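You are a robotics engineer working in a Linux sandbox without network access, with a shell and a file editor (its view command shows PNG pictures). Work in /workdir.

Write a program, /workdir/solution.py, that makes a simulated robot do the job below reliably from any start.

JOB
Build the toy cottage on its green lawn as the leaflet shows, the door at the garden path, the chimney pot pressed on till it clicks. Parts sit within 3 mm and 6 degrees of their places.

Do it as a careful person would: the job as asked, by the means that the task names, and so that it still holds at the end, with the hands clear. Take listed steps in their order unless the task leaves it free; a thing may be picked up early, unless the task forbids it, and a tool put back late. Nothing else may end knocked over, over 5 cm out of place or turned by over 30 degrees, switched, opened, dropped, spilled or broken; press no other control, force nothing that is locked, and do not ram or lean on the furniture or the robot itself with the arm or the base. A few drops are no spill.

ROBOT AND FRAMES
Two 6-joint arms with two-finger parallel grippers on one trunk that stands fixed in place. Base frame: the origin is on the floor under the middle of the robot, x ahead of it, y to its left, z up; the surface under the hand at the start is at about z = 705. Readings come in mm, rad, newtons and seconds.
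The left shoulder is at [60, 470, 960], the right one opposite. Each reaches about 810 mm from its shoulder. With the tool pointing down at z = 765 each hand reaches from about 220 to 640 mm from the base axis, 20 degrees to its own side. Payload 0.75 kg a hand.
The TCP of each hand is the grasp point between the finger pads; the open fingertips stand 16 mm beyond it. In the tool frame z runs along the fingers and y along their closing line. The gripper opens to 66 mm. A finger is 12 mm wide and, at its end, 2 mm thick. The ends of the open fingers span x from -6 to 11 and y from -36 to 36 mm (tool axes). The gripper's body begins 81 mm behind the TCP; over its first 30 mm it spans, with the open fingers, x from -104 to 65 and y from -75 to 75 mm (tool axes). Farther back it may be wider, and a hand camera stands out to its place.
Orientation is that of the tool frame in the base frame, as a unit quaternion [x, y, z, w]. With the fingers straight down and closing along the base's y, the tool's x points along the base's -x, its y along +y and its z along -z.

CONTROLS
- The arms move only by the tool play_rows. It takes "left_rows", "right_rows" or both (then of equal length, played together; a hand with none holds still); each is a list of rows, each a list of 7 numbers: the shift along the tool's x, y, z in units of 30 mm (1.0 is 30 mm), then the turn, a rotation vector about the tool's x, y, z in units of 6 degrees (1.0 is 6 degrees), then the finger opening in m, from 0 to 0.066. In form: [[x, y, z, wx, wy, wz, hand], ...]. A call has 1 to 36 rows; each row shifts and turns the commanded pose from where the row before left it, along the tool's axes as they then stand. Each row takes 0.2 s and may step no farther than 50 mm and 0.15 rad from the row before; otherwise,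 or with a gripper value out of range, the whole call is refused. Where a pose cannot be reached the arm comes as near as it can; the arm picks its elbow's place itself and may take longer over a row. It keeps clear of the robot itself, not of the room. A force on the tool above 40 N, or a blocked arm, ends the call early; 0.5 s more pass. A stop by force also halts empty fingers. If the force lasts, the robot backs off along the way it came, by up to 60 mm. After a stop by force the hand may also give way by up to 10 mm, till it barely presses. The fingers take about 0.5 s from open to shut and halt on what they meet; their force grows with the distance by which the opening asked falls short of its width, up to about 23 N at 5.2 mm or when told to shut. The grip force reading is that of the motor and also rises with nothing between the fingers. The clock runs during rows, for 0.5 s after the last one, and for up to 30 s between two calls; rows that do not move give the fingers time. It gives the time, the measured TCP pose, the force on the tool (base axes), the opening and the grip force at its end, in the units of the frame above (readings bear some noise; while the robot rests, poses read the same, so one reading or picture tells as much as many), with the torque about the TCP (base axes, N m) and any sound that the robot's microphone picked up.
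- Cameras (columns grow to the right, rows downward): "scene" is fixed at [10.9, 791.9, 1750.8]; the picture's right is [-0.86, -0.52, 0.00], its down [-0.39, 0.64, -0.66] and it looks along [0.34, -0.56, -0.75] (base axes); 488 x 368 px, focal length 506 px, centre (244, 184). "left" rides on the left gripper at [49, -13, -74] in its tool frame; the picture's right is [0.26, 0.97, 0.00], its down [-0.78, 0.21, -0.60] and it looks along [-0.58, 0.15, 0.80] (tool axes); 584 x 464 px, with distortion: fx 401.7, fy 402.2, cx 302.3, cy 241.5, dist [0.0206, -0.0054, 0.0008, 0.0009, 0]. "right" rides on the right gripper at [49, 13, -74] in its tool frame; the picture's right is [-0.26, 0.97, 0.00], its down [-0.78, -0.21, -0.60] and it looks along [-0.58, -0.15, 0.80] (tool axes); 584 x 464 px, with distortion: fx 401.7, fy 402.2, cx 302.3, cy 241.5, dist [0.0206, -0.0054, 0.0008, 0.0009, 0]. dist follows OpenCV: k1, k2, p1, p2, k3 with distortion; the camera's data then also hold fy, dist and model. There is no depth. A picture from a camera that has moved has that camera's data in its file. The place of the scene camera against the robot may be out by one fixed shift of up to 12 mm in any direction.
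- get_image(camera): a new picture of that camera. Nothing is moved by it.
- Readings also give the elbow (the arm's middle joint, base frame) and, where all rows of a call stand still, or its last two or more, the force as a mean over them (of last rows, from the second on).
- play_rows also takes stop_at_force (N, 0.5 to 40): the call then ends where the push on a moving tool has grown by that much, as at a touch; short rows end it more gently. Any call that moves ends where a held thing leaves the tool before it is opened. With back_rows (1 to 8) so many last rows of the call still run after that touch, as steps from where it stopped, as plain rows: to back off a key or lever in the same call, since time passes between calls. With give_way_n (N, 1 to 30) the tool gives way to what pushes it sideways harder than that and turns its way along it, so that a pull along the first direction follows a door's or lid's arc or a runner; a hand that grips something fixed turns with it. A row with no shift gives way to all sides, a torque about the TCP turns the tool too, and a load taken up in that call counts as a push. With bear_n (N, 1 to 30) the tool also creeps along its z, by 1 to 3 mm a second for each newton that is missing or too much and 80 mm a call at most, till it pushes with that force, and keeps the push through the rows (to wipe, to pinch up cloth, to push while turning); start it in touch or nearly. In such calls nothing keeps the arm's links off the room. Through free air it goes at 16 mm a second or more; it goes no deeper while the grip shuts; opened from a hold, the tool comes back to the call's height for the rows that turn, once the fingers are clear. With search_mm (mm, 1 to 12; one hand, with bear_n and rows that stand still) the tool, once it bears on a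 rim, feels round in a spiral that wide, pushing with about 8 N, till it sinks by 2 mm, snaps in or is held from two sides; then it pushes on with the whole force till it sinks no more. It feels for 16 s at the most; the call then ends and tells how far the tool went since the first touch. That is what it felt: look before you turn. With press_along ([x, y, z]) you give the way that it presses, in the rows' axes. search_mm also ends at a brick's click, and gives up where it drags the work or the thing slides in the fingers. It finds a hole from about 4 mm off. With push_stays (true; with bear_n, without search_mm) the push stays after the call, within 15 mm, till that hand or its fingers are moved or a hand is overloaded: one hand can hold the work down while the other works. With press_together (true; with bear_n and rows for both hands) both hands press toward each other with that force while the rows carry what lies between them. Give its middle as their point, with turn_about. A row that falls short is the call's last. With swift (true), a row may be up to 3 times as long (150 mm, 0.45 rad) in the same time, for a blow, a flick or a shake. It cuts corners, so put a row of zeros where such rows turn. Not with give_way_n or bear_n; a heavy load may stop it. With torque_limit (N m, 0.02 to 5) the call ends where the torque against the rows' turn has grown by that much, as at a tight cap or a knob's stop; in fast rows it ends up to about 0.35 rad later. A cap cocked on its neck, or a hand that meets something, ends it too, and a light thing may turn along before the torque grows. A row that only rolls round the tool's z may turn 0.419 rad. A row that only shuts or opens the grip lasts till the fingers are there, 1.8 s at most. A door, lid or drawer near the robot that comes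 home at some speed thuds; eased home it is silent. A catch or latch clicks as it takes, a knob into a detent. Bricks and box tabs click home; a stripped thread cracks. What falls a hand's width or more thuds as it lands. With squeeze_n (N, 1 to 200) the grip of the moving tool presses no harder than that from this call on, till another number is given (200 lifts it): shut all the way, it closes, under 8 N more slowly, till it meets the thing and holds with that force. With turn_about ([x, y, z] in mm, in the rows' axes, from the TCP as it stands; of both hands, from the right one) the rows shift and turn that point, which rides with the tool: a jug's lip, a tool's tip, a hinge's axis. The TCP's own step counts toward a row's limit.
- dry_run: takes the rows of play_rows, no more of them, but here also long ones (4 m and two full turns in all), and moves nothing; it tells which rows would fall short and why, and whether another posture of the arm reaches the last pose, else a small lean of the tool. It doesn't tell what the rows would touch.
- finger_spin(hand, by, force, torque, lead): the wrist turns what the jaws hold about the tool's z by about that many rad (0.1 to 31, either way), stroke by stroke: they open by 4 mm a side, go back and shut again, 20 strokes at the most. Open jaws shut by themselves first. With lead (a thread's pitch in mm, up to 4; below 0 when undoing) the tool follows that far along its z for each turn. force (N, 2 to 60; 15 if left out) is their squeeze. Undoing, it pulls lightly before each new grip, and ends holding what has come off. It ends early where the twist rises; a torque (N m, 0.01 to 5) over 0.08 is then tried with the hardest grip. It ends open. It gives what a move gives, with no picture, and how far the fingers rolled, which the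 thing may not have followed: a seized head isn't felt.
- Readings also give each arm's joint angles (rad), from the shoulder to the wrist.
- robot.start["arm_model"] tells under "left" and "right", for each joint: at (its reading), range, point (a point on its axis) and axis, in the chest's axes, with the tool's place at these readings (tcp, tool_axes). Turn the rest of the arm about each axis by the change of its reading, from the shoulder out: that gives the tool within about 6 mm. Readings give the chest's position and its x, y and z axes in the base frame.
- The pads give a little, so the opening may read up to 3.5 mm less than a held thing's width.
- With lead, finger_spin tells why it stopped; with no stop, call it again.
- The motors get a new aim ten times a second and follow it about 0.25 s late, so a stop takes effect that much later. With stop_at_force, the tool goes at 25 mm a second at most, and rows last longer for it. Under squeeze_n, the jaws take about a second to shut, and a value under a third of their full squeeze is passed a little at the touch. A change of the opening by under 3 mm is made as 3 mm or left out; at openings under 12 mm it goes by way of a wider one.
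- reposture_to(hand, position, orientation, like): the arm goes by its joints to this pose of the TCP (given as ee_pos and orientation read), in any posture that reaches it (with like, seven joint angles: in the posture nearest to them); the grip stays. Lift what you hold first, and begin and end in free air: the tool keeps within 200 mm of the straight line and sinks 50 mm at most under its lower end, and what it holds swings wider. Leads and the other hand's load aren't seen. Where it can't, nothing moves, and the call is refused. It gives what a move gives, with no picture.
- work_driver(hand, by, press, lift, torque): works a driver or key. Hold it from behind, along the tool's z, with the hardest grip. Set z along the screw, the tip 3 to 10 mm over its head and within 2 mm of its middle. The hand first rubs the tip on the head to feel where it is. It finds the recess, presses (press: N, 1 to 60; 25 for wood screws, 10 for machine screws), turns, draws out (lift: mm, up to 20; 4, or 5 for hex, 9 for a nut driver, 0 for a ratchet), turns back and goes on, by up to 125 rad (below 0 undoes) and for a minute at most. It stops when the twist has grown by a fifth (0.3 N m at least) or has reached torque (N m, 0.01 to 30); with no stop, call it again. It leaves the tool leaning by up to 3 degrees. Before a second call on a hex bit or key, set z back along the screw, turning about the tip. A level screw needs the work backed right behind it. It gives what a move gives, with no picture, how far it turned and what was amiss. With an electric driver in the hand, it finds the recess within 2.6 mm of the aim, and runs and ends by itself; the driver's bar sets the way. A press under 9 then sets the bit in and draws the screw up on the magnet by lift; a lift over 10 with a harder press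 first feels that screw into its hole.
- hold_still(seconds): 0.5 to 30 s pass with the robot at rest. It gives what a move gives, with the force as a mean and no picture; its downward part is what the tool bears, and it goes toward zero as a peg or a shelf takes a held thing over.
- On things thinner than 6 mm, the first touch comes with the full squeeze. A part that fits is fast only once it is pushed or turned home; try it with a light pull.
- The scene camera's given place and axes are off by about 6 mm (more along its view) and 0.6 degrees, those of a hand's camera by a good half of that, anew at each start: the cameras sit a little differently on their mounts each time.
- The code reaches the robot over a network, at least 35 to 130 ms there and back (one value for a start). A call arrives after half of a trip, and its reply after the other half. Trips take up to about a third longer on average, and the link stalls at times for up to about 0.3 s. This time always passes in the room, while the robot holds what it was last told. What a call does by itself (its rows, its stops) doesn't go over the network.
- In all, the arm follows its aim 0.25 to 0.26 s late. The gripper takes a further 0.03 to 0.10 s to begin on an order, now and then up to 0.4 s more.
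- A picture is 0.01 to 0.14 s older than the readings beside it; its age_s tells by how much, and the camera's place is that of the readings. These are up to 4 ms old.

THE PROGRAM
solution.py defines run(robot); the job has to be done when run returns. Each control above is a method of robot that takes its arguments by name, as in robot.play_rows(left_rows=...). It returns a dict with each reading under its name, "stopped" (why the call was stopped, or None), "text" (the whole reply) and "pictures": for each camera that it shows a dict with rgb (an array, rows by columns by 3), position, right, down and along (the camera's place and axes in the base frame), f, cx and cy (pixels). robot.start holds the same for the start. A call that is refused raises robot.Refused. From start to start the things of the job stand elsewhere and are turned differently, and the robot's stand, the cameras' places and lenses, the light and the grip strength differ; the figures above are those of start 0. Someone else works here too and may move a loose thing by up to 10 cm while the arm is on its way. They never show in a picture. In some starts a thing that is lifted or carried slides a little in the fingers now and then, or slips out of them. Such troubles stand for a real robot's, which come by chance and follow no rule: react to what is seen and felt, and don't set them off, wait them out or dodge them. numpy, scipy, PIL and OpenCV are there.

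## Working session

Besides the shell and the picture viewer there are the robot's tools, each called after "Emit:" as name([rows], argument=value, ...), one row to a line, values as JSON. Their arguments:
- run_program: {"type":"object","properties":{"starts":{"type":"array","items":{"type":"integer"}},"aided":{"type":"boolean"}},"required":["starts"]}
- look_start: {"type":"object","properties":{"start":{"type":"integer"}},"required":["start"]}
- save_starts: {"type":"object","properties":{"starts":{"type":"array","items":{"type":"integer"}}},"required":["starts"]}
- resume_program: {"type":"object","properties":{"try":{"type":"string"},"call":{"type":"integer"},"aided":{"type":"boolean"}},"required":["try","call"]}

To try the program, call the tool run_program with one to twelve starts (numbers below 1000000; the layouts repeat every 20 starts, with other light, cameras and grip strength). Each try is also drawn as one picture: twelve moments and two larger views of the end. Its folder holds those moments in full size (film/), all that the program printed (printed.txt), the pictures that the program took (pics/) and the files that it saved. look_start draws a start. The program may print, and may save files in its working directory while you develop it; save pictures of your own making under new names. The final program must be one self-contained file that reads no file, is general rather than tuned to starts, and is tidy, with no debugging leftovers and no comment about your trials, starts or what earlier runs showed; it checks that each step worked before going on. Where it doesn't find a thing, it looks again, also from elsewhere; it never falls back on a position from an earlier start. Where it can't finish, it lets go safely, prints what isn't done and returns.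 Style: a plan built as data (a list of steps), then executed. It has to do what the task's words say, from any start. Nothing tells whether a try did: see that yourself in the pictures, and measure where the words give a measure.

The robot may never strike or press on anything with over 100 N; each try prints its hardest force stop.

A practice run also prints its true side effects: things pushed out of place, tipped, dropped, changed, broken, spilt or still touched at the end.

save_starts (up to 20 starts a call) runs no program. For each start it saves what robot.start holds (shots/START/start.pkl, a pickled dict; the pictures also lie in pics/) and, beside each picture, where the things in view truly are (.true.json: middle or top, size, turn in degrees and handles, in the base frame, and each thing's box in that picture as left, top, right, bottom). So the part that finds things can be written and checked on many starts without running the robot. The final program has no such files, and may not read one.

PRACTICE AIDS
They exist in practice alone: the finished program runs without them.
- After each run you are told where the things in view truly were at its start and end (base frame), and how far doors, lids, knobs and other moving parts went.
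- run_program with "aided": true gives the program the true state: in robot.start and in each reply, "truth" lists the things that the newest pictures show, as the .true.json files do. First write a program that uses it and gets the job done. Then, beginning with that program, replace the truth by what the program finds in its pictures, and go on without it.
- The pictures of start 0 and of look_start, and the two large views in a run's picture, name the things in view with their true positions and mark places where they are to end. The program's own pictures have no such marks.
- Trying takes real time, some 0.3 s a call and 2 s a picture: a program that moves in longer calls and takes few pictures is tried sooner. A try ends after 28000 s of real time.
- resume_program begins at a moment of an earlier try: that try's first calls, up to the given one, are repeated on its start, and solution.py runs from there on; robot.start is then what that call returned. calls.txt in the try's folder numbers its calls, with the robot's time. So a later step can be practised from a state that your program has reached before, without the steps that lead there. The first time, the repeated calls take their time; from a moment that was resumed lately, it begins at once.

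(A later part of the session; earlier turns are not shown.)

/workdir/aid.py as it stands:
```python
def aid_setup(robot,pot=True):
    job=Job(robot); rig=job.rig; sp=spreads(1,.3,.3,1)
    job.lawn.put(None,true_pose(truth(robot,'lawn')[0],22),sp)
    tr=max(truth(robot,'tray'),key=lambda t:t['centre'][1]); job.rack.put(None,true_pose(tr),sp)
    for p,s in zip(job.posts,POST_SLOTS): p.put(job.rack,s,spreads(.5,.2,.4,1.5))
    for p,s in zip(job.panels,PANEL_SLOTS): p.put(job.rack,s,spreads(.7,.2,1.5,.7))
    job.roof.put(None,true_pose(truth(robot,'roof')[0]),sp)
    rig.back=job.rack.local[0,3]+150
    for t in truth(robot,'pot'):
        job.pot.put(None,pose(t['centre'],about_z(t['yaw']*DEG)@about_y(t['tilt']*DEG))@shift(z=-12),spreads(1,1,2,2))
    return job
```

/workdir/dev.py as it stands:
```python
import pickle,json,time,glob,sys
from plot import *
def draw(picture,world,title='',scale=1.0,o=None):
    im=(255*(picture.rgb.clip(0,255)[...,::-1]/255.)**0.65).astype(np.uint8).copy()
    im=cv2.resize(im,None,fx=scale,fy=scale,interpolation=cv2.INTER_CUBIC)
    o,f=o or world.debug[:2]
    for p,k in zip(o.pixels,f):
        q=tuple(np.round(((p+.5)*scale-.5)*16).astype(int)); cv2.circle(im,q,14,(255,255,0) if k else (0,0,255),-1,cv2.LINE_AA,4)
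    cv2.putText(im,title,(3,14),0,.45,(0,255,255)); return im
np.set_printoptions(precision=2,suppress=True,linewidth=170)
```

View /workdir/v/m1.png

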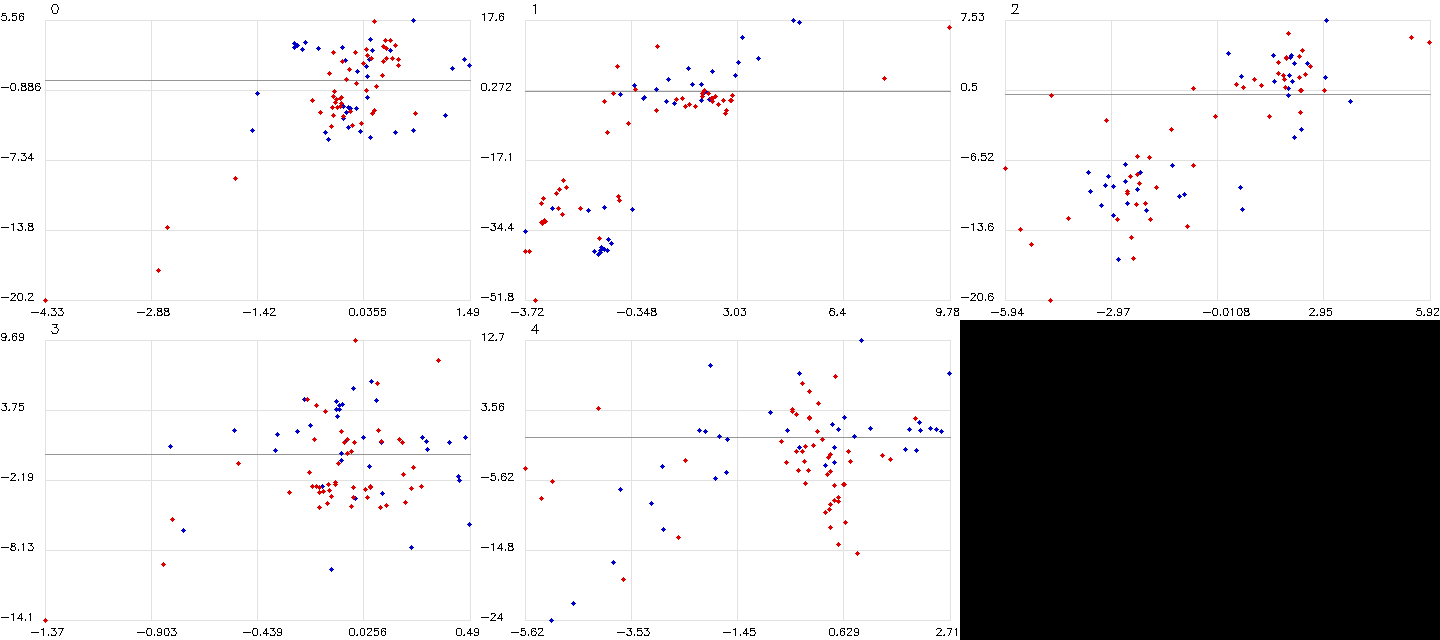

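```bash
cd /workdir && ls && wc -l src/*.py && cat build.sh && cat src/a_geometry.py src/b_colour.py
```

```text
aid.py
build.sh
camtrue.pkl
dev.py
dm.py
ex1.py
ex2.py
ex3.py
ex4.py
ex5.py
ex6.py
ex7.py
ex8.py
ex9.py
fake.py
fit.py
kin.py
layouts.pkl
lib.py
lib0.py
mont.py
pics
plot.py
runs
shapes0.py
shots
solution.py
src
start0
t1.py
t10.py
t11.py
t12.py
t13.py
t14.py
t15.py
t16.py
t17.py
t18.py
t19.py
t2.py
t20.py
t21.py
t22.py
t23.py
t24.py
t25.py
t26.py
t27.py
t3.py
t4.py
t5.py
t6.py
t7.py
t8.py
t9.py
tracing.py
v
  200 src/a_geometry.py
  102 src/b_colour.py
  215 src/c_world.py
   82 src/c_z_search.py
   69 src/d_shapes.py
  182 src/e_arm.py
  243 src/f_rig.py
   81 src/g_parts.py
  189 src/h_job.py
 1363 total
#!/bin/bash
# usage: build.sh [experiment.py]  -> solution.py
cd /workdir; cat src/*.py > lib.py
if [ -n "$1" ]; then cat lib.py dev.py tracing.py aid.py $1 | grep -v '^from plot' > solution.py; else cp lib.py solution.py; fi
"""Builds the toy cottage with two soft arms, steered by their hand cameras.

One filter holds the poses of all parts and the calibration of both arms; each picture is matched,
edge by edge, against solid models of the parts. One hand works while the other one watches.
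Lengths are in mm; a pose is a 4 x 4 matrix; a twist is a shift followed by a rotation vector.
"""
import itertools
from collections import namedtuple
from contextlib import contextmanager

import cv2
import numpy as np
from scipy.spatial import ConvexHull
from scipy.spatial.transform import Rotation

UP = np.array([0.0, 0.0, 1.0])
DOWNWARD = np.diag([-1.0, 1.0, -1.0, 1.0])
DEG = np.pi / 180


class Trouble(Exception):
    """A step did not work."""


# ---------------------------------------------------------------- poses

def turn(vector):
    return cv2.Rodrigues(np.asarray(vector, float))[0]


def turn_vector(matrix):
    return Rotation.from_matrix(matrix).as_rotvec()


def pose(place=(0, 0, 0), rotation=None):
    result = np.eye(4)
    result[:3, 3] = place
    if rotation is not None:
        result[:3, :3] = rotation
    return result


def shift(x=0.0, y=0.0, z=0.0):
    return pose((x, y, z))


def spin(x=0.0, y=0.0, z=0.0):
    return pose(rotation=turn((x, y, z)))


def about_y(angle):
    return np.array([[np.cos(angle), 0, np.sin(angle)], [0, 1, 0], [-np.sin(angle), 0, np.cos(angle)]])


def about_z(angle):
    return np.array([[np.cos(angle), -np.sin(angle), 0], [np.sin(angle), np.cos(angle), 0], [0, 0, 1]])


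def inverse(frame):
    return pose(-frame[:3, :3].T @ frame[:3, 3], frame[:3, :3].T)


def apply(frame, points):
    return np.asarray(points, float) @ frame[:3, :3].T + frame[:3, 3]


def from_twist(twist):
    return pose(twist[:3], turn(twist[3:]))


def to_twist(frame):
    return np.r_[frame[:3, 3], turn_vector(frame[:3, :3])]


def adjoint(frame):
    """Maps a twist in the frame's own axes to one in its parent's."""
    result = np.zeros((6, 6))
    result[:3, :3] = result[3:, 3:] = frame[:3, :3]
    result[:3, 3:] = np.cross(frame[:3, 3], frame[:3, :3].T).T
    return result


def blend(first, second, share):
    step = turn_vector(second[:3, :3] @ first[:3, :3].T)
    return pose(first[:3, 3] + share * (second[:3, 3] - first[:3, 3]), turn(share * step) @ first[:3, :3])


def gap(first, second):
    """The distance and the angle between two poses."""
    twist = to_twist(inverse(first) @ second)
    return np.linalg.norm(twist[:3]), np.linalg.norm(twist[3:])


def yaw_of(frame):
    return np.arctan2(frame[1, 0], frame[0, 0])


def unit(vector):
    return vector / np.maximum(np.linalg.norm(vector, axis=-1, keepdims=True), 1e-12)


# ---------------------------------------------------------------- shapes

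class Solid:
    """A convex piece of one colour. Its outline is matched in pictures if it has a weight."""

    def __init__(self, points, colour, weight=1.0):
        self.points = np.asarray(points, float)
        self.colour, self.weight = colour, weight
        hull = ConvexHull(self.points)
        _, first, face = np.unique(np.round(hull.equations, 4) + 0.0, axis=0, return_index=True,
                                   return_inverse=True)
        self.planes = hull.equations[first]
        self.edges = [(*self.points[np.delete(hull.simplices[i], k)], hull.equations[i, :3], hull.equations[j, :3])
                      for i in range(len(face)) for k, j in enumerate(hull.neighbors[i])
                      if i < j and face[i] != face[j]]


class Shape:
    """Solids that move as one."""

    def __init__(self, solids):
        self.solids = solids
        self.planes = np.vstack([s.planes for s in solids])
        self.starts = np.cumsum([0] + [len(s.planes) for s in solids[:-1]])
        self.colours = np.array([COLOURS.index(s.colour) for s in solids])
        self.weights = np.array([s.weight for s in solids])
        self.middles = np.array([s.points.mean(0) for s in solids])
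        self.edges = np.array([e for s in solids for e in s.edges])
        self.owners = np.repeat(np.arange(len(solids)), [len(s.edges) for s in solids])
        self.points = np.vstack([s.points for s in solids])
        self.low, self.high = self.points.min(0), self.points.max(0)
        self.middle = (self.low + self.high) / 2
        self.radius = np.linalg.norm(self.points - self.middle, axis=1).max()
        beads = np.vstack([np.linspace(a, b, int(np.linalg.norm(b - a) / 4) + 2) for a, b in self.edges[:, :2]])
        self.beads = beads[np.unique(np.round(beads / 7), axis=0, return_index=True)[1]]

    def distances(self, points):
        """About how far each point lies outside the shape."""
        return np.maximum.reduceat(self.planes[:, :3] @ points.T + self.planes[:, 3:], self.starts).min(0)

    def distance(self, other, placed, enough):
        """About how far another shape, placed so in this one's frame, is from it. It tells no more than enough."""
        least = enough
        if np.linalg.norm(apply(placed, other.middle) - self.middle) < self.radius + other.radius + enough:
            for one, beads in ((self, apply(placed, other.beads)), (other, apply(inverse(placed), self.beads))):
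                beads = beads[((beads > one.low - enough) & (beads < one.high + enough)).all(1)]
                least = min(least, one.distances(beads).min()) if len(beads) else least
        return least

    def cast(self, origin, rays):
        """How far each unit ray goes before it meets the shape, and the colour that it meets."""
        far, colour = np.full(len(rays), np.inf), np.zeros(len(rays), int)
        to_middle = self.middle - origin
        near = np.flatnonzero(to_middle @ to_middle - np.maximum(rays @ to_middle, 0) ** 2 < self.radius ** 2)
        if len(near):
            slope = self.planes[:, :3] @ rays[near].T + 1e-12
            reach = -(self.planes[:, :3] @ origin + self.planes[:, 3])[:, None] / slope
            enter = np.maximum.reduceat(np.where(slope < 0, reach, -np.inf), self.starts)
            leave = np.minimum.reduceat(np.where(slope > 0, reach, np.inf), self.starts)
            enter[(enter > leave) | (enter < 1)] = np.inf
            far[near], colour[near] = enter.min(0), self.colours[enter.argmin(0)]
        return far, colour

    def outline(self, eye, angle):
        """Points on the solids' outlines, about that angle apart as seen from the eye.

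        Gives the points, the outward normals of their planes of sight, their colours and weights.
        """
        first, last, one, other = self.edges.transpose(1, 0, 2)
        sight = first - eye
        keep = ((sight * one).sum(1) * (sight * other).sum(1) < 0) & (self.weights[self.owners] > 0)
        first, last, owners = first[keep], last[keep], self.owners[keep]
        normals = unit(np.cross(first - eye, last - first))
        normals *= -np.sign(((self.middles[owners] - eye) * normals).sum(1))[:, None]
        span = np.linalg.norm(unit(first - eye) - unit(last - eye), axis=1) / angle
        counts = np.maximum(np.round(span), 1).astype(int)
        edge = np.repeat(np.arange(len(counts)), counts)
        share = (np.arange(len(edge)) - np.repeat(np.cumsum(counts) - counts, counts) + 0.5) / counts[edge]
        points = first[edge] + share[:, None] * (last - first)[edge]
        weights = self.weights[owners] * np.minimum(span / counts, 1)
        return points, normals[edge], self.colours[owners][edge], weights[edge]


def box(xs, ys, zs):
    return np.array(list(itertools.product(xs, ys, zs)), float)


def disc(radius, heights, x=0.0, y=0.0, sides=24):
    angles = np.arange(sides) * 2 * np.pi / sides
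    radius = radius * 2 / (1 + np.cos(np.pi / sides))
    return np.array([(x + radius * np.cos(a), y + radius * np.sin(a), z) for a in angles for z in heights])


def rounded(half_x, half_y, radius, heights):
    return np.vstack([disc(radius, heights, x * (half_x - radius), y * (half_y - radius), 20)
                      for x, y in CORNERS])


CORNERS = ((1, 1), (-1, 1), (-1, -1), (1, -1))


# ---------------------------------------------------------------- colours

# For each colour: its means of log(R/G), log(B/G) and log(brightness / that of the wood around),
# and their spreads.
COLOUR_MODEL = {
    "wood": [((0.10, -0.50, -0.05), (0.07, 0.09, 0.30)), ((0.20, -0.45, 0.0), (0.07, 0.09, 0.25)),
             ((0.24, -0.62, -0.6), (0.08, 0.12, 0.30))],
    "green": [((-0.50, -0.85, -0.2), (0.13, 0.15, 0.35)), ((-0.55, -1.1, -1.0), (0.16, 0.25, 0.5)),
              ((-0.35, -0.6, 0.0), (0.08, 0.15, 0.3))],
    "brown": [((0.45, -0.55, -0.75), (0.11, 0.15, 0.35)), ((0.35, -0.32, -0.35), (0.08, 0.10, 0.25)),
              ((0.5, -0.6, -1.4), (0.16, 0.2, 0.4))],
    "white": [((0.02, -0.13, 0.2), (0.07, 0.10, 0.25)), ((0.10, -0.22, -0.15), (0.07, 0.08, 0.2))],
    "black": [((0.0, -0.12, -1.1), (0.08, 0.14, 0.45))],
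    "blue": [((-0.65, 0.42, -0.5), (0.25, 0.15, 0.4)), ((-0.25, 0.2, -0.4), (0.15, 0.12, 0.4))],
    "yellow": [((0.2, -1.3, 0.0), (0.08, 0.28, 0.35))],
    "red": [((1.0, -0.18, -0.45), (0.2, 0.13, 0.35)), ((0.5, -0.05, 0.1), (0.17, 0.08, 0.3))],
    "orange": [((0.55, -1.1, -0.1), (0.11, 0.25, 0.4))],
    "other": [((0.0, -0.4, -0.4), (1.2, 1.2, 1.5))],
}
COLOURS = list(COLOUR_MODEL)
COLOUR_LOW, COLOUR_HIGH, COLOUR_BINS = np.array([-1.4, -2.2, -2.4]), np.array([1.6, 1.0, 1.2]), (100, 80, 24)


def colour_table():
    """The chance of each colour, over a grid of colour features."""
    grid = np.stack(np.meshgrid(*[low + (np.arange(n) + 0.5) * (high - low) / n for low, high, n
                                  in zip(COLOUR_LOW, COLOUR_HIGH, COLOUR_BINS)], indexing="ij"), -1)
    table = np.stack([np.mean([(1 + (((grid - mean) / spread) ** 2).sum(-1) / 8) ** -5.5 / np.prod(spread)
                               for mean, spread in modes], 0) for modes in COLOUR_MODEL.values()], -1)
    return (table / table.sum(-1, keepdims=True)).reshape(-1, len(COLOURS)).astype(np.float32)


COLOUR_TABLE = colour_table()


def colour_features(rgb):
    logs = np.log(np.maximum(rgb, 0) + 3)
    return np.stack([logs[..., 0] - logs[..., 1], logs[..., 2] - logs[..., 1],
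                     np.log(np.maximum(rgb, 0) @ np.float32([0.4, 0.45, 0.15]) + 3)], -1)


class Picture:
    """An undistorted picture with the means to read colours and edges from it."""

    def __init__(self, data):
        self.rgb = np.asarray(data["rgb"], np.float32)
        self.focal = np.array([data["f"], data.get("fy", data["f"])])
        self.centre = np.array([data["cx"], data["cy"]])
        self.size = np.array(self.rgb.shape[1::-1])
        if "dist" in data:
            lens = np.array([[self.focal[0], 0, self.centre[0]], [0, self.focal[1], self.centre[1]], [0, 0, 1]])
            maps = cv2.initUndistortRectifyMap(lens, np.asarray(data["dist"], float), None, lens,
                                               tuple(map(int, self.size)), cv2.CV_32FC1)
            self.rgb = cv2.remap(self.rgb, *maps, cv2.INTER_CUBIC, borderMode=cv2.BORDER_REPLICATE)
        axes = np.column_stack([data["right"], data["down"], data["along"]])
        self.given = pose(data["position"], Rotation.from_matrix(axes).as_matrix())
        self.smooth = cv2.GaussianBlur(self.rgb, (0, 0), 1.2)
        u, v, light = colour_features(self.smooth[::4, ::4]).reshape(-1, 3).T
        wood = (u > -0.05) & (u < 0.32) & (v > -0.7) & (v < -0.3)
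        level = np.percentile(light[wood], 65) if wood.mean() > 0.04 else np.percentile(light, 85)
        self.origin = COLOUR_LOW + (0, 0, level)

    def cells(self, rgb):
        """The rows of the colour table for these RGB values."""
        cell = (colour_features(rgb) - self.origin) / (COLOUR_HIGH - COLOUR_LOW) * COLOUR_BINS
        return np.ravel_multi_index(tuple(np.moveaxis(cell.astype(int), -1, 0)), COLOUR_BINS, mode="clip")

    def chances(self):
        return COLOUR_TABLE[self.cells(self.smooth)]

    def project(self, points):
        return points[..., :2] / np.maximum(points[..., 2:], 1e-3) * self.focal + self.centre

    def rays(self, pixels):
        flat = (np.asarray(pixels, float) - self.centre) / self.focal
        return unit(np.concatenate([flat, np.ones_like(flat[..., :1])], -1))

    def holds(self, pixels, margin=6):
        return ((pixels > margin) & (pixels < self.size - 1 - margin)).all(-1)

    def find_edges(self, pixels, normals, inner, outer, reach, keep=3):
        """For each outline point, the offsets along its normal of the edges that suit it best, and how well."""
        steps = np.arange(-reach - 4, reach + 5)
        lines = pixels[:, None] + steps[:, None] * normals[:, None]
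        along = normals[:, None, ::-1] * (1, -1)
        profile = np.mean([cv2.remap(self.rgb, (lines + k * along).astype(np.float32), None, cv2.INTER_LINEAR,
                                     borderMode=cv2.BORDER_REPLICATE) for k in (-2, -1, 0, 1, 2)], 0)
        calm = cv2.GaussianBlur(profile, (5, 1), 0.8)
        slope = np.linalg.norm(calm[:, 2:] - calm[:, :-2], axis=2)
        before, here, after = slope[:, 2:-4], slope[:, 3:-3], slope[:, 4:-2]
        offsets = steps[4:-4] + np.clip((before - after) / (2 * (before - 2 * here + after) - 1e-6), -0.5, 0.5)
        cells = self.cells(cv2.blur(profile, (3, 1)))
        inside, outside = cells[:, 1:-7], cells[:, 7:-1]
        own = COLOUR_TABLE[inside, inner[:, None]] - COLOUR_TABLE[outside, inner[:, None]]
        behind = COLOUR_TABLE[outside, outer[:, None]] - COLOUR_TABLE[inside, outer[:, None]]
        suits = np.clip(own, 0, 1) ** 0.5 * (0.7 + 0.3 * np.clip(behind, -1, 1))
        contrast = here / (calm[:, 4:-4].mean(2) + 15)
        suits *= np.clip(contrast / 0.12 - 0.3, 0, 1) * (here >= before) * (here > after) * self.holds(lines[:, 4:-4], 4)
        best = np.argsort(-suits, axis=1)[:, :keep]
        return np.take_along_axis(offsets, best, 1), np.take_along_axis(suits, best, 1)
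```

```bash
cd /workdir && cat src/c_world.py
```

```text
# ---------------------------------------------------------------- what is known of the room

Outline = namedtuple("Outline", "pixels normals inner outer weights blur per_twist owners")
Match = namedtuple("Match", "share count")


def spreads(across, upward, tilt, yaw):
    """The uncertainty of a pose, from mm and degrees."""
    return np.array([across, across, upward, tilt * DEG, tilt * DEG, yaw * DEG])


class Body:
    """A rigid thing whose pose on its parent is known with some uncertainty."""

    def __init__(self, world, name, parent, local, spread, shape=None):
        self.world, self.name, self.parent, self.local, self.shape = world, name, parent, local, shape
        self.slot = world.add(self, spread)

    def root(self):
        return self if self.parent is None else self.parent.root()

    def placed(self):
        return self.local if self.parent is None else self.parent.placed() @ self.local

    def response(self):
        """The twist of the body, in the base frame, for each unit of error in the world's state."""
        result = np.zeros((6, len(self.world.covariance))) if self.parent is None else self.parent.response()
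        result[:, self.slot] += adjoint(self.placed())
        return result

    def correct(self, error):
        self.local = self.local @ from_twist(error)

    def loosen(self, spread, about=np.eye(4)):
        """Allows for the body having moved by about that much, in the given frame on it."""
        moved = adjoint(about) * spread
        self.world.covariance[self.slot, self.slot] += moved @ moved.T

    def put(self, parent, local, spread, about=np.eye(4)):
        """Replaces what is known of the body."""
        self.parent, self.local = parent, local
        self.world.covariance[self.slot] = 0
        self.world.covariance[:, self.slot] = 0
        self.loosen(spread, about)

    def hang_on(self, parent):
        """Lets the body ride on another one from now on, where it is."""
        placed = self.placed()
        change = np.eye(len(self.world.covariance))
        change[self.slot] = adjoint(inverse(placed)) @ (self.response() - (parent.response() if parent else 0))
        self.world.covariance = change @ self.world.covariance @ change.T
        self.parent, self.local = parent, inverse(parent.placed()) @ placed if parent else placed

    def tie(self, other, about, target, spread):
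        """Takes in that a frame on the body lies at the target, a pose that rides on the other body."""
        back = inverse(self.placed() @ about)
        response = self.response() - (other.response() if other else 0)
        self.world.measure(adjoint(back) @ response, to_twist(back @ target), spread)

    def doubt(self, other, about=np.eye(4)):
        """The standard deviations of the pose of a frame on the body, relative to another body."""
        response = adjoint(inverse(self.placed() @ about)) @ (self.response() - other.response())
        return np.sqrt(np.maximum(np.diag(response @ self.world.covariance @ response.T), 0))


class World:
    """A Kalman filter over all bodies, corrected by the outlines that pictures show."""

    POINT_SPACING = 5.0
    POINTS_ALIKE = 8.0

    def __init__(self):
        self.bodies = []
        self.covariance = np.zeros((0, 0))
        self.random = np.random.default_rng(0)

    def add(self, body, spread):
        size = len(self.covariance)
        slot = slice(size, size + len(spread))
        self.covariance = np.pad(self.covariance, (0, len(spread)))
        self.covariance[slot, slot] = np.diag(np.square(spread))
        self.bodies.append(body)
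        return slot

    def snapshot(self):
        return [(body.parent, body.local) for body in self.bodies], self.covariance.copy()

    def restore(self, snapshot):
        for body, (parent, local) in zip(self.bodies, snapshot[0]):
            body.parent, body.local = parent, local
        self.covariance = snapshot[1].copy()

    def correct(self, error):
        for body in self.bodies:
            body.correct(error[body.slot])

    def measure(self, response, residual, spread):
        """Takes in a linear measurement of the state's error."""
        cross = self.covariance @ response.T
        gain = cross @ np.linalg.inv(response @ cross + np.diag(np.square(spread)))
        self.correct(gain @ residual)
        self.covariance = self.covariance - gain @ cross.T

    def cast(self, origin, rays, without=()):
        far, colour = np.full(len(rays), np.inf), np.zeros(len(rays), int)
        for body in self.bodies:
            if body.shape and body not in without:
                back = inverse(body.placed())
                its_far, its_colour = body.shape.cast(apply(back, origin), rays @ back[:3, :3].T)
                colour = np.where(its_far < far, its_colour, colour)
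                far = np.minimum(far, its_far)
        return far, colour

    def outline(self, picture, camera, bodies, without=()):
        """The points of the bodies' outlines at which the picture should show a change of colour."""
        view = camera.placed()
        eye, axes = view[:3, 3], view[:3, :3]
        pieces = []
        for number, body in enumerate(bodies):
            placed = body.placed()
            points, normals, colours, weights = body.shape.outline(apply(inverse(placed), eye),
                                                                   self.POINT_SPACING / picture.focal[0])
            pieces.append(((apply(placed, points) - eye) @ axes, normals @ placed[:3, :3].T @ axes, colours,
                           weights, np.full(len(points), number)))
        points, normals, inner, weights, owners = map(np.concatenate, zip(*pieces))
        pixels, normals = picture.project(points), unit(normals[:, :2])
        keep = np.flatnonzero((points[:, 2] > 15) & picture.holds(pixels))
        sides = np.vstack([pixels[keep] + side * normals[keep] for side in (-0.02, -2.0, 2.5)])
        far, colour = (a.reshape(3, -1) for a in self.cast(eye, picture.rays(sides) @ axes.T, without))
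        distance = np.linalg.norm(points[keep], axis=1)
        seen = ((far[0] > distance - 1.5) & (colour[0] == inner[keep]) & (colour[1] == inner[keep])
                & (colour[2] != inner[keep]) & (far[2] > distance - 10))
        keep, outer = keep[seen], colour[2][seen]
        points, normals, owners = points[keep], normals[keep], owners[keep]
        depth = points[:, 2:]
        pull = normals * picture.focal / depth
        pull = np.hstack([pull, -(pull * points[:, :2]).sum(1, keepdims=True) / depth]) @ axes.T
        per_twist = np.hstack([pull, np.cross(points @ axes.T + eye, pull)])
        blur = np.hypot(0.45, 0.15 * picture.focal[0] / depth[:, 0])
        return Outline(pixels[keep], normals, inner[keep], outer, weights[keep], blur, per_twist, owners)

    def response(self, outline, camera, bodies):
        """How many pixels each point of the outline moves for each unit of error in the state."""
        result, of_camera = np.zeros((len(outline.owners), len(self.covariance))), camera.response()
        for number, body in enumerate(bodies):
            result[outline.owners == number] = outline.per_twist[outline.owners == number] @ (body.response() - of_camera)
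        return result

    def insight(self, picture, camera, bodies, frame):
        """For each body, the information on its twist in this frame that a picture would give."""
        outline = self.outline(picture, camera, bodies)
        rows = outline.per_twist @ adjoint(frame) * (np.sqrt(outline.weights / self.POINTS_ALIKE) / outline.blur)[:, None]
        return np.array([rows[outline.owners == k].T @ rows[outline.owners == k] for k in range(len(bodies))])

    def match(self, picture, camera, bodies, without=()):
        """Corrects the state by a picture, and tells for each body how well its outline fits."""
        before = self.snapshot()
        values, vectors = np.linalg.eigh(self.covariance)
        root = vectors * np.sqrt(np.maximum(values, 0))
        state = np.zeros(len(root))
        for reach in (1.0, 0.25, 0.0):
            outline = self.outline(picture, camera, bodies, without)
            if len(outline.pixels) < 8:
                self.restore(before)
                return {body: Match(0.0, 0.0) for body in bodies}
            response = self.response(outline, camera, bodies) @ root
            doubt = reach * np.minimum(np.linalg.norm(response, axis=1), 25)
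            offsets, suits = picture.find_edges(outline.pixels, outline.normals, outline.inner, outline.outer,
                                                int(2.5 * np.percentile(doubt, 95)) + 4)
            offsets = offsets + (response @ state)[:, None]
            state, information = self.settle(outline, response, offsets, suits, doubt, state, reach == 1.0)
            self.restore(before)
            self.correct(root @ state)
        self.covariance = root @ np.linalg.solve(np.eye(len(root)) + information, root.T)
        near = np.abs(offsets - (response @ state)[:, None]) < 1.0 + outline.blur[:, None]
        fits = (near & (suits > 0.2)).any(1) * outline.weights
        self.debug = (outline, fits, state)
        counts = [outline.weights[outline.owners == k].sum() for k in range(len(bodies))]
        return {body: Match(fits[outline.owners == k].sum() / max(counts[k], 1e-6), counts[k])
                for k, body in enumerate(bodies)}

    def settle(self, outline, response, offsets, suits, doubt, state, widely):
        """The whitened state that best lays the outline on the edges found, and the information gained."""
        values, vectors = np.linalg.eigh(response.T @ response)
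        basis = vectors[:, values > 0.5]
        reduced = response @ basis
        offsets = offsets - (response @ state - reduced @ (basis.T @ state))[:, None]
        weights = outline.weights / self.POINTS_ALIKE

        def likeness(guess, width):
            return suits * np.exp(-0.5 * ((offsets - (guess @ reduced.T)[..., None]) / width[:, None]) ** 2)

        def score(guess, width):
            return np.log(0.08 + likeness(guess, width).sum(-1)) @ weights - 0.5 * (guess ** 2).sum(-1)

        guesses = [basis.T @ state]
        if widely and np.percentile(doubt, 90) > 2.5:
            draws = self.random.normal(size=(400, basis.shape[1]))
            order = np.argsort(-score(draws, np.hypot(1.0, 0.4 * doubt)) - 0.4 * (draws ** 2).sum(1))
            guesses += list(draws[order[:7]])
        results = []
        for number, guess in enumerate(guesses):
            for share in (1.0, 0.7, 0.5, 0.35, 0.25, 0.17, 0.1, 0.05, 0.0, 0.0, 0.0)[2 if number else 0:]:
                width = np.hypot(1.6 * outline.blur, share * doubt)
                like = likeness(guess, width)
                like /= 0.08 + like.sum(1, keepdims=True)
                strength = weights * (1.6 / width) ** 2
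                information = (reduced.T * (strength * like.sum(1))) @ reduced
                guess = np.linalg.solve(np.eye(len(guess)) + information,
                                        reduced.T @ (strength * (like * offsets).sum(1)))
            results.append((score(guess, width), guess, information))
        _, guess, information = max(results, key=lambda result: result[0])
        return basis @ guess, basis @ information @ basis.T
```

```bash
cd /workdir && cat src/c_z_search.py src/d_shapes.py src/e_arm.py
```

```text
Find = namedtuple("Find", "score placed")


class Search:
    """Finds where a shape would explain those colours of a picture that nothing known explains."""

    STRIDE = 2

    def __init__(self, world, picture, camera, without):
        self.picture, self.view = picture, camera.placed()
        self.eye = self.view[:3, 3]
        chances = picture.chances()[::self.STRIDE, ::self.STRIDE]
        pixels = np.indices(chances.shape[:2])[::-1].reshape(2, -1).T * self.STRIDE
        far, colour = world.cast(self.eye, self.rays(pixels), without)
        known = (np.isfinite(far) & (colour != COLOURS.index("wood"))).reshape(chances.shape[:2])
        self.open = ~known * (1 - chances[..., COLOURS.index("black")])
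        self.chances = chances * ~known[..., None]

    def rays(self, pixels):
        return self.picture.rays(pixels) @ self.view[:3, :3].T

    def pixels(self, points):
        return self.picture.project((points - self.eye) @ self.view[:3, :3])

    def seeds(self, colour, height):
        """Points at that height, behind the patches of the colour, the largest first."""
        patches = cv2.morphologyEx(np.uint8(self.chances[..., colour] > 0.5), cv2.MORPH_OPEN, np.ones((2, 2)))
        _, _, stats, middles = cv2.connectedComponentsWithStats(patches)
        rays = self.rays(middles[1:][np.argsort(-stats[1:, cv2.CC_STAT_AREA])] * self.STRIDE)
        rays = rays[rays[:, 2] < -0.2]
        return self.eye + rays * (height - self.eye[2]) / rays[:, 2:]

    def template(self, shape, placed, key):
        """Points that sample the shape's picture and a rim around it, their colours, and what each counts for."""
        corners = self.pixels(apply(placed, shape.points))
        pitch = min(np.sqrt(np.prod(np.ptp(corners, axis=0) + 4) / 500), max(5.0, np.ptp(corners, axis=0).max() / 70))
        grid = np.stack(np.meshgrid(*map(np.arange, corners.min(0) - 2 * pitch, corners.max(0) + 3 * pitch,
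                                         [pitch] * 2)), -1)
        rays, back = self.rays(grid.reshape(-1, 2)), inverse(placed)
        far, colours = shape.cast(apply(back, self.eye), rays @ back[:3, :3].T)
        inside = np.isfinite(far)
        used = cv2.dilate(np.uint8(inside.reshape(grid.shape[:2])), np.ones((3, 3))).ravel() > 0
        far = np.where(inside, far, np.linalg.norm(apply(placed, shape.middle) - self.eye))
        colours = np.where(inside, colours, key)
        counts = np.where(inside, 1.0, -0.7) / np.sqrt(np.bincount(colours, inside)[colours] + 1)
        return (self.eye + rays * far[:, None])[used], colours[used], counts[used] / max(counts[inside].sum(), 1)

    def slide(self, shape, placed, key, span, blurred=None):
        """The best fit among level shifts of up to the span. On a blurred picture only the inside counts."""
        points, colours, counts = self.template(shape, placed, key)
        steps = np.linspace(-span, span, 5 if blurred is None else 9)
        shifts = box(steps, steps, (0,))
        pixels = self.pixels(points + shifts[:, None])
        shown = self.picture.holds(pixels, 1)
        columns, rows = np.moveaxis((pixels / self.STRIDE + 0.5).astype(int) * shown[..., None], -1, 0)
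        areas = np.maximum(counts, 0)
        if blurred is None:
            scores = shown * self.chances[rows, columns, colours] @ counts - 0.2 * shown * self.open[rows, columns] @ areas
        else:
            scores = shown * blurred[rows, columns, colours] @ areas
        return Find(scores.max(), pose(shifts[scores.argmax()]) @ placed)

    def places(self, shape, colour, rest, turns, allowed):
        """The best fits, the very best first. The shape lies as at rest, but shifted and turned."""
        key = COLOURS.index(colour)
        anchor = apply(rest, shape.middles[shape.colours == key].mean(0))
        span, rough, found = 0.4 * shape.radius, [], []
        blurred = cv2.GaussianBlur(self.chances, (0, 0),
                                   span / 8 * self.picture.focal[0] / (self.eye[2] - anchor[2]) / self.STRIDE)
        for seed in [seed for seed in self.seeds(key, anchor[2]) if allowed(seed)][:6]:
            fits = [self.slide(shape, pose(seed, about_z(yaw)) @ pose(-anchor) @ rest, key, span, blurred)
                    for yaw in np.arange(0, 360 / turns, 15) * DEG]
            rough += sorted(fits, key=lambda fit: -fit.score)[:3]
        for fit in sorted(rough, key=lambda fit: -fit.score)[:9]:
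            for step in (1 / 4, 1 / 8, 1 / 20):
                middle = pose(apply(fit.placed, shape.middle))
                fit = max((self.slide(shape, middle @ spin(z=way * step * 26 * DEG) @ inverse(middle) @ fit.placed, key,
                                      step * span) for way in (-1, 0, 1)), key=lambda fit: fit.score)
            found.append(fit)
        return sorted(found, key=lambda fit: -fit.score)


# ---------------------------------------------------------------- the parts and the hands

SOCKET_DEPTH, POST_HEIGHT, PANEL_HEIGHT, CHIMNEY_HEIGHT, TRAY_FLOOR = 16.0, 99.0, 75.0, 73.3, 6.0
POST_SLOTS = [shift(95, y, TRAY_FLOOR) for y in (-78, -26, 26, 78)]
PANEL_SLOTS = [shift(-45, y, TRAY_FLOOR) for y in (-81, -27, 27, 81)]


def tray_shape(holders=()):
    rims = [box((-150, 150), (way * 122, way * 130), (0, 14)) for way in (1, -1)]
    rims += [box((way * 142, way * 150), (-130, 130), (0, 14)) for way in (1, -1)]
    floor = box((-150, 150), (-130, 130), (0, TRAY_FLOOR))
    return Shape([Solid(points, "wood", 0) for points in (floor, *rims, *holders)])


def rack_shape():
    return tray_shape([box((72, 118), (-106, 106), (TRAY_FLOOR, 22))]
                      + [apply(slot, box((-25, 25), (-9, 9), (0, 13))) for slot in PANEL_SLOTS])


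def lawn_shape():
    paint = (0, 0.05)
    daisies = ((72.6, -71.6), (42, -68.1), (-44.1, -71.6), (-76.8, -68.3))
    return Shape([Solid(rounded(95, 85, 12, (-22, 0)), "green", 0.5),
                  Solid(box((-42, 42), (-34, 34), paint), "wood"),
                  Solid(box((-15.5, 15.5), (-84.3, -34), paint), "white")]
                 + [Solid(disc(4.3, paint, x, y, 12), "white") for x, y in daisies])


def post_shape(half=10.0, groove=3.0, core=5.0, bevel=1.8):
    bar = np.vstack([box((groove, half), (groove, half), (bevel, POST_HEIGHT - bevel)),
                     box((groove + bevel, half - bevel), (groove + bevel, half - bevel), (0, POST_HEIGHT))])
    return Shape([Solid(box((-core, core), (-core, core), (0, POST_HEIGHT)), "brown")]
                 + [Solid(bar * (x, y, 1), "brown") for x, y in CORNERS])


def panel_shape(length, colour):
    return Shape([Solid(box((-length / 2, length / 2), (-2.5, 2.5), (0, PANEL_HEIGHT)), colour)])


def roof_shape(half=82.0, wide=64.9, ridge=57.3, eave=9.6, thick=4.5, stack=13.85, top=73.3, peg=2.75, tip=82.0, bx=76.0, by=60.0, bz=8.0, gx=70.0):
    inward = thick * unit(np.array([0, eave - ridge, -wide]))
    slope = np.vstack([box((-half, half), (0,), (ridge, ridge - thick)), box((-half, half), (wide,), (eave,)),
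                       box((-half, half), (wide,), (eave,)) + inward])
    gable = np.vstack([box((-gx, gx), (0,), (ridge - thick,)), box((-gx, gx), (-by + 2, by - 2), (bz,))])
    return Shape([Solid(slope, "red"), Solid(slope * (1, -1, 1), "red"), Solid(gable, "white", 0),
                  Solid(box((-bx, bx), (-by, by), (0, bz)), "wood", 0),
                  Solid(box((-stack, stack), (-stack, stack), (30, top)), "white"),
                  Solid(np.vstack([disc(peg, (top, tip - 1.5), sides=12), disc(peg - 1.4, (tip,), sides=12)]), "wood", 0.5)])


def pot_shape(body=8.9, rim=10.0, neck=20.0, top=24.0, bevel=0.5):
    return Shape([Solid(np.vstack([disc(body - bevel, (0,)), disc(body, (bevel, neck))]), "orange"),
                  Solid(np.vstack([disc(rim - bevel, (neck, top)), disc(rim, (neck + bevel, top - bevel))]), "orange")])


def finger_shape(side):
    root = box((-17.0, 18.8), (4.6, 21.9), (-30,))
    blade = np.vstack([box((-0.5, 9.5), (0, 1.7), (16.1,)), root])
    heel = np.vstack([root + (0, 0, 0.5), box((-24, 28), (7, 28), (-48, -56)), box((-18, 20), (8, 28), (-80,))])
    return Shape([Solid(blade * (1, side, 1), "black"), Solid(heel * (1, side, 1), "black", 0)])


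def palm_shape():
    block = [(x, y, z) for x, z in ((-90, -92), (-106, -112), (-66, -137), (-50, -112)) for y in (-23, 23)]
    return Shape([Solid(points, "black", 0) for points in (
        box((-16, 24), (-73, 73), (-78, -105)), block, box((-55, 24), (-22, 22), (-105, -140)),
        box((-28, 28), (-28, 28), (-140, -200)))])


# ---------------------------------------------------------------- the arms

class Chain:
    """The joints of one arm: waist, shoulder, elbow, forearm roll, wrist pitch and wrist roll."""

    JOINTS = [0, 1, 3, 4, 5, 6]
    THICKNESS = 42.0

    def __init__(self, model, chest):
        self.signs = np.where([1, 0, 0, 1, 0, 1], -np.sign(model["axis"][0][2]), 1)
        points, angles = np.array(model["point"])[self.JOINTS], self.own(model["at"])
        self.limits = np.array(model["range"])[self.JOINTS]
        self.shoulder = points[1] + chest
        upper = about_z(angles[0]) @ (points[2] - points[1])
        self.bend = np.arctan2(upper[0], upper[2]) - angles[1]
        self.upper, self.fore, self.hand = np.linalg.norm([upper, points[4] - points[2], model["tcp"] - points[4]],
                                                          axis=1)

    def own(self, readings):
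        """The six joint angles, counted the same way on both arms."""
        return np.array(readings)[self.JOINTS] * self.signs

    def links(self, angles):
        """The tool's pose, and a point on the axis of each joint and that axis."""
        waist = about_z(-angles[0])
        fore = waist @ about_y(angles[1] + angles[2])
        hand = fore @ about_z(-angles[3]) @ about_y(angles[4])
        elbow = self.shoulder + self.upper * (waist @ about_y(angles[1] + self.bend))[:, 2]
        wrist = elbow + self.fore * fore[:, 2]
        return (pose(wrist + self.hand * hand[:, 2], hand @ about_z(-angles[5])),
                np.array([self.shoulder, self.shoulder, elbow, wrist, wrist, wrist]),
                np.array([-UP, waist[:, 1], waist[:, 1], -fore[:, 2], hand[:, 1], -hand[:, 2]]))

    def tool(self, angles):
        return self.links(angles)[0]

    def beads(self, angles):
        """Points along the upper arm and the forearm."""
        _, points, _ = self.links(angles)
        return np.vstack([np.linspace(points[1], points[2], 4)[2:], np.linspace(points[2], points[3], 7)[1:]])

    def rates(self, angles, frame):
        """The twist of the hand, in this frame, for a turn of each joint."""
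        _, points, axes = self.links(angles)
        return adjoint(inverse(frame)) @ np.hstack([np.cross(points, axes), axes]).T

    def stretch(self, tool):
        """By how much the arm could be longer than it has to be for this pose of the tool."""
        return self.upper + self.fore - np.linalg.norm(tool[:3, 3] - self.hand * tool[:3, 2] - self.shoulder)

    def postures(self, tool):
        """The joint angles for a pose of the tool, with the wrist bent one way and the other."""
        wrist = tool[:3, 3] - self.hand * tool[:3, 2] - self.shoulder
        span = min(np.linalg.norm(wrist), self.upper + self.fore - 1e-6)
        slope, waist = np.arctan2(np.hypot(*wrist[:2]), wrist[2]), -np.arctan2(wrist[1], wrist[0])
        upper, fore = (np.arccos(np.clip((span ** 2 + a ** 2 - b ** 2) / (2 * span * a), -1, 1))
                       for a, b in ((self.upper, self.fore), (self.fore, self.upper)))
        shoulder = slope - upper - self.bend
        rest = (about_z(-waist) @ about_y(slope + fore)).T @ tool[:3, :3]
        return np.array([(waist, shoulder, slope + fore - shoulder, -np.arctan2(way * rest[1, 2], way * rest[0, 2]),
                          way * np.arccos(np.clip(rest[2, 2], -1, 1)), -np.arctan2(way * rest[2, 1], -way * rest[2, 0]))
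                         for way in (1, -1)])

    def nearest(self, tool, angles):
        postures = angles + (self.postures(tool) - angles + np.pi) % (2 * np.pi) - np.pi
        return postures[np.abs(postures - angles).sum(1).argmin()]

    def slack(self, angles):
        """The least distance of a joint from its limits."""
        return min((angles - self.limits[:, 0]).min(), (self.limits[:, 1] - angles).min())

    def awkwardness(self, angles):
        """Grows near a straight elbow, a straight wrist and the joints' limits, and with a twisted forearm."""
        straight = max(0.0, 1 - self.stretch(self.tool(angles)) / 40)
        return (2 * straight ** 2 + 2 * max(0.0, 1 - abs(angles[4]) / 0.6) ** 2
                + 2 * max(0.0, 1 - self.slack(angles) / 0.35) ** 2 + 0.25 * angles[3] ** 2 + 0.3 * (angles[4] < 0))

    def loads(self, angles):
        """About how hard the arm's weight turns each joint, as a share of the most."""
        tool, points, axes = self.links(angles)
        weights = np.array([points[2], points[3], tool[:3, 3] - 110 * tool[:3, 2] - 8 * tool[:3, 0]])
        borne = np.array([[1, 1, 1], [1, 1, 1], [0, 1, 1], [0, 0, 1], [0, 0, 1], [0, 0, 1]])
        levers = (np.cross(weights - points[:, None], -UP) * axes[:, None]).sum(2)
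        return (levers * borne).sum(1) / (1, 1500, 700, 90, 90, 90)


class Arm(Body):
    """One arm, as the pose of its tool. Its state is the error of its joint readings.

    That error has a fixed part, a part that grows with the load, and a part that wanders as the joints move.
    """

    FIXED = np.array([15, 20, 20, 45, 25, 25]) * 1e-3
    LOADED = np.array([0, 12, 12, 12, 12, 0]) * 1e-3
    WANDERING = np.array([2.5, 2.5, 2.5, 4, 4, 4]) * 1e-3
    WANDERING_SPAN = 0.4
    LAG = np.array([[2, -3, 0, 3, 1, 3], [-2, -5, -5, -3, -4, -3]]) * 1e-3
    LAG_LOADED = np.array([[0, -2, 0, -3, -3, 0], [0, -48, -6, -3, -3, 0]]) * 1e-3

    def __init__(self, world, side, start):
        super().__init__(world, side, None, np.zeros(18), np.r_[self.FIXED, self.LOADED, self.WANDERING], palm_shape())
        self.chain = Chain(start["arm_model"][side], np.array(start["chest position"]))
        self.angles = self.chain.own(start[f"{side}_joint angles"])
        self.opening, self.squeeze, self.force = 0.0, 0.0, np.zeros(3)
        self.picture = Picture(start["pictures"][side])
        self.mount = inverse(self.reported(start)) @ self.picture.given
        self.camera = Body(world, "camera", self, self.mount, np.r_[2.5, 2.5, 3.5, np.full(3, 0.4 * DEG)])
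        self.fingers = [Body(world, "finger", self, np.eye(4), spreads(0.1, 0.1, 0.05, 0.05), finger_shape(way))
                        for way in (1, -1)]
        self.read(start)
        self.aim, self.asked = self.angles, 66.0
        self.learnt = np.zeros((2, 6))
        self.held = None

    def reported(self, reply):
        return pose(reply[f"{self.name}_ee_pos"], Rotation.from_quat(reply[f"{self.name}_orientation"]).as_matrix())

    def read(self, reply):
        angles = self.chain.own(reply[f"{self.name}_joint angles"])
        tool = self.chain.tool(angles)
        weights = 1 / np.repeat([0.12, 1.1e-3], 3)
        rates = self.chain.rates(angles, tool) * weights[:, None]
        miss = to_twist(inverse(tool) @ self.reported(reply)) * weights
        self.note(angles + np.linalg.solve(rates.T @ rates + np.eye(6) / 0.6e-3 ** 2, rates.T @ miss))
        opening = reply[f"{self.name}_opening"]
        for way, finger in zip((1, -1), self.fingers):
            finger.local = shift(y=way * (opening - self.opening) / 2) @ finger.local
        self.opening, self.squeeze = opening, reply[f"{self.name}_gripper_force"]
        self.force = np.array(reply.get(f"{self.name}_mean force", reply[f"{self.name}_ft_force"]))

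    def note(self, angles):
        """Takes in a new reading of the joints."""
        kept = np.exp(-np.linalg.norm(angles - self.angles) / self.WANDERING_SPAN)
        slot = slice(self.slot.start + 12, self.slot.stop)
        self.world.covariance[slot] *= kept
        self.world.covariance[:, slot] *= kept
        self.world.covariance[slot, slot] += np.diag((1 - kept ** 2) * self.WANDERING ** 2)
        self.local = self.local * np.repeat([1, 1, kept], 6)
        self.angles, self.load = angles, self.chain.loads(angles)

    def true_angles(self):
        return self.angles + self.local[:6] + self.local[6:12] * self.load + self.local[12:]

    def error_at(self, angles):
        """What the true angles will exceed the readings by, in about this posture."""
        kept = np.exp(-np.linalg.norm(angles - self.true_angles()) / self.WANDERING_SPAN)
        return self.local[:6] + self.local[6:12] * self.chain.loads(angles) + kept * self.local[12:]

    @contextmanager
    def imagined(self, posture):
        """Has the arm stand in this posture, in thought."""
        angles = self.angles
        self.angles = angles + posture - self.true_angles()
        try:
            yield
        finally:
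            self.angles = angles

    def postures(self, tool):
        """The postures that give this pose of the tool and leave the joints room, each with its awkwardness."""
        if self.chain.stretch(tool) < 8:
            return []
        return [(posture, self.chain.awkwardness(posture)) for posture in self.chain.postures(tool)
                if self.chain.slack(posture) > 0.1 and abs(posture[4]) > 0.25]

    def lags(self, angles):
        """How far the command has to lie beyond a joint to move it forward, and to move it back."""
        return self.LAG + self.LAG_LOADED * self.chain.loads(angles) + self.learnt

    def placed(self):
        return self.chain.tool(self.true_angles())

    def response(self):
        twists = self.chain.rates(self.true_angles(), np.eye(4))
        result = np.zeros((6, len(self.world.covariance)))
        result[:, self.slot] = np.hstack([twists, twists * self.load, twists])
        return result

    def correct(self, error):
        self.local = self.local + error
```

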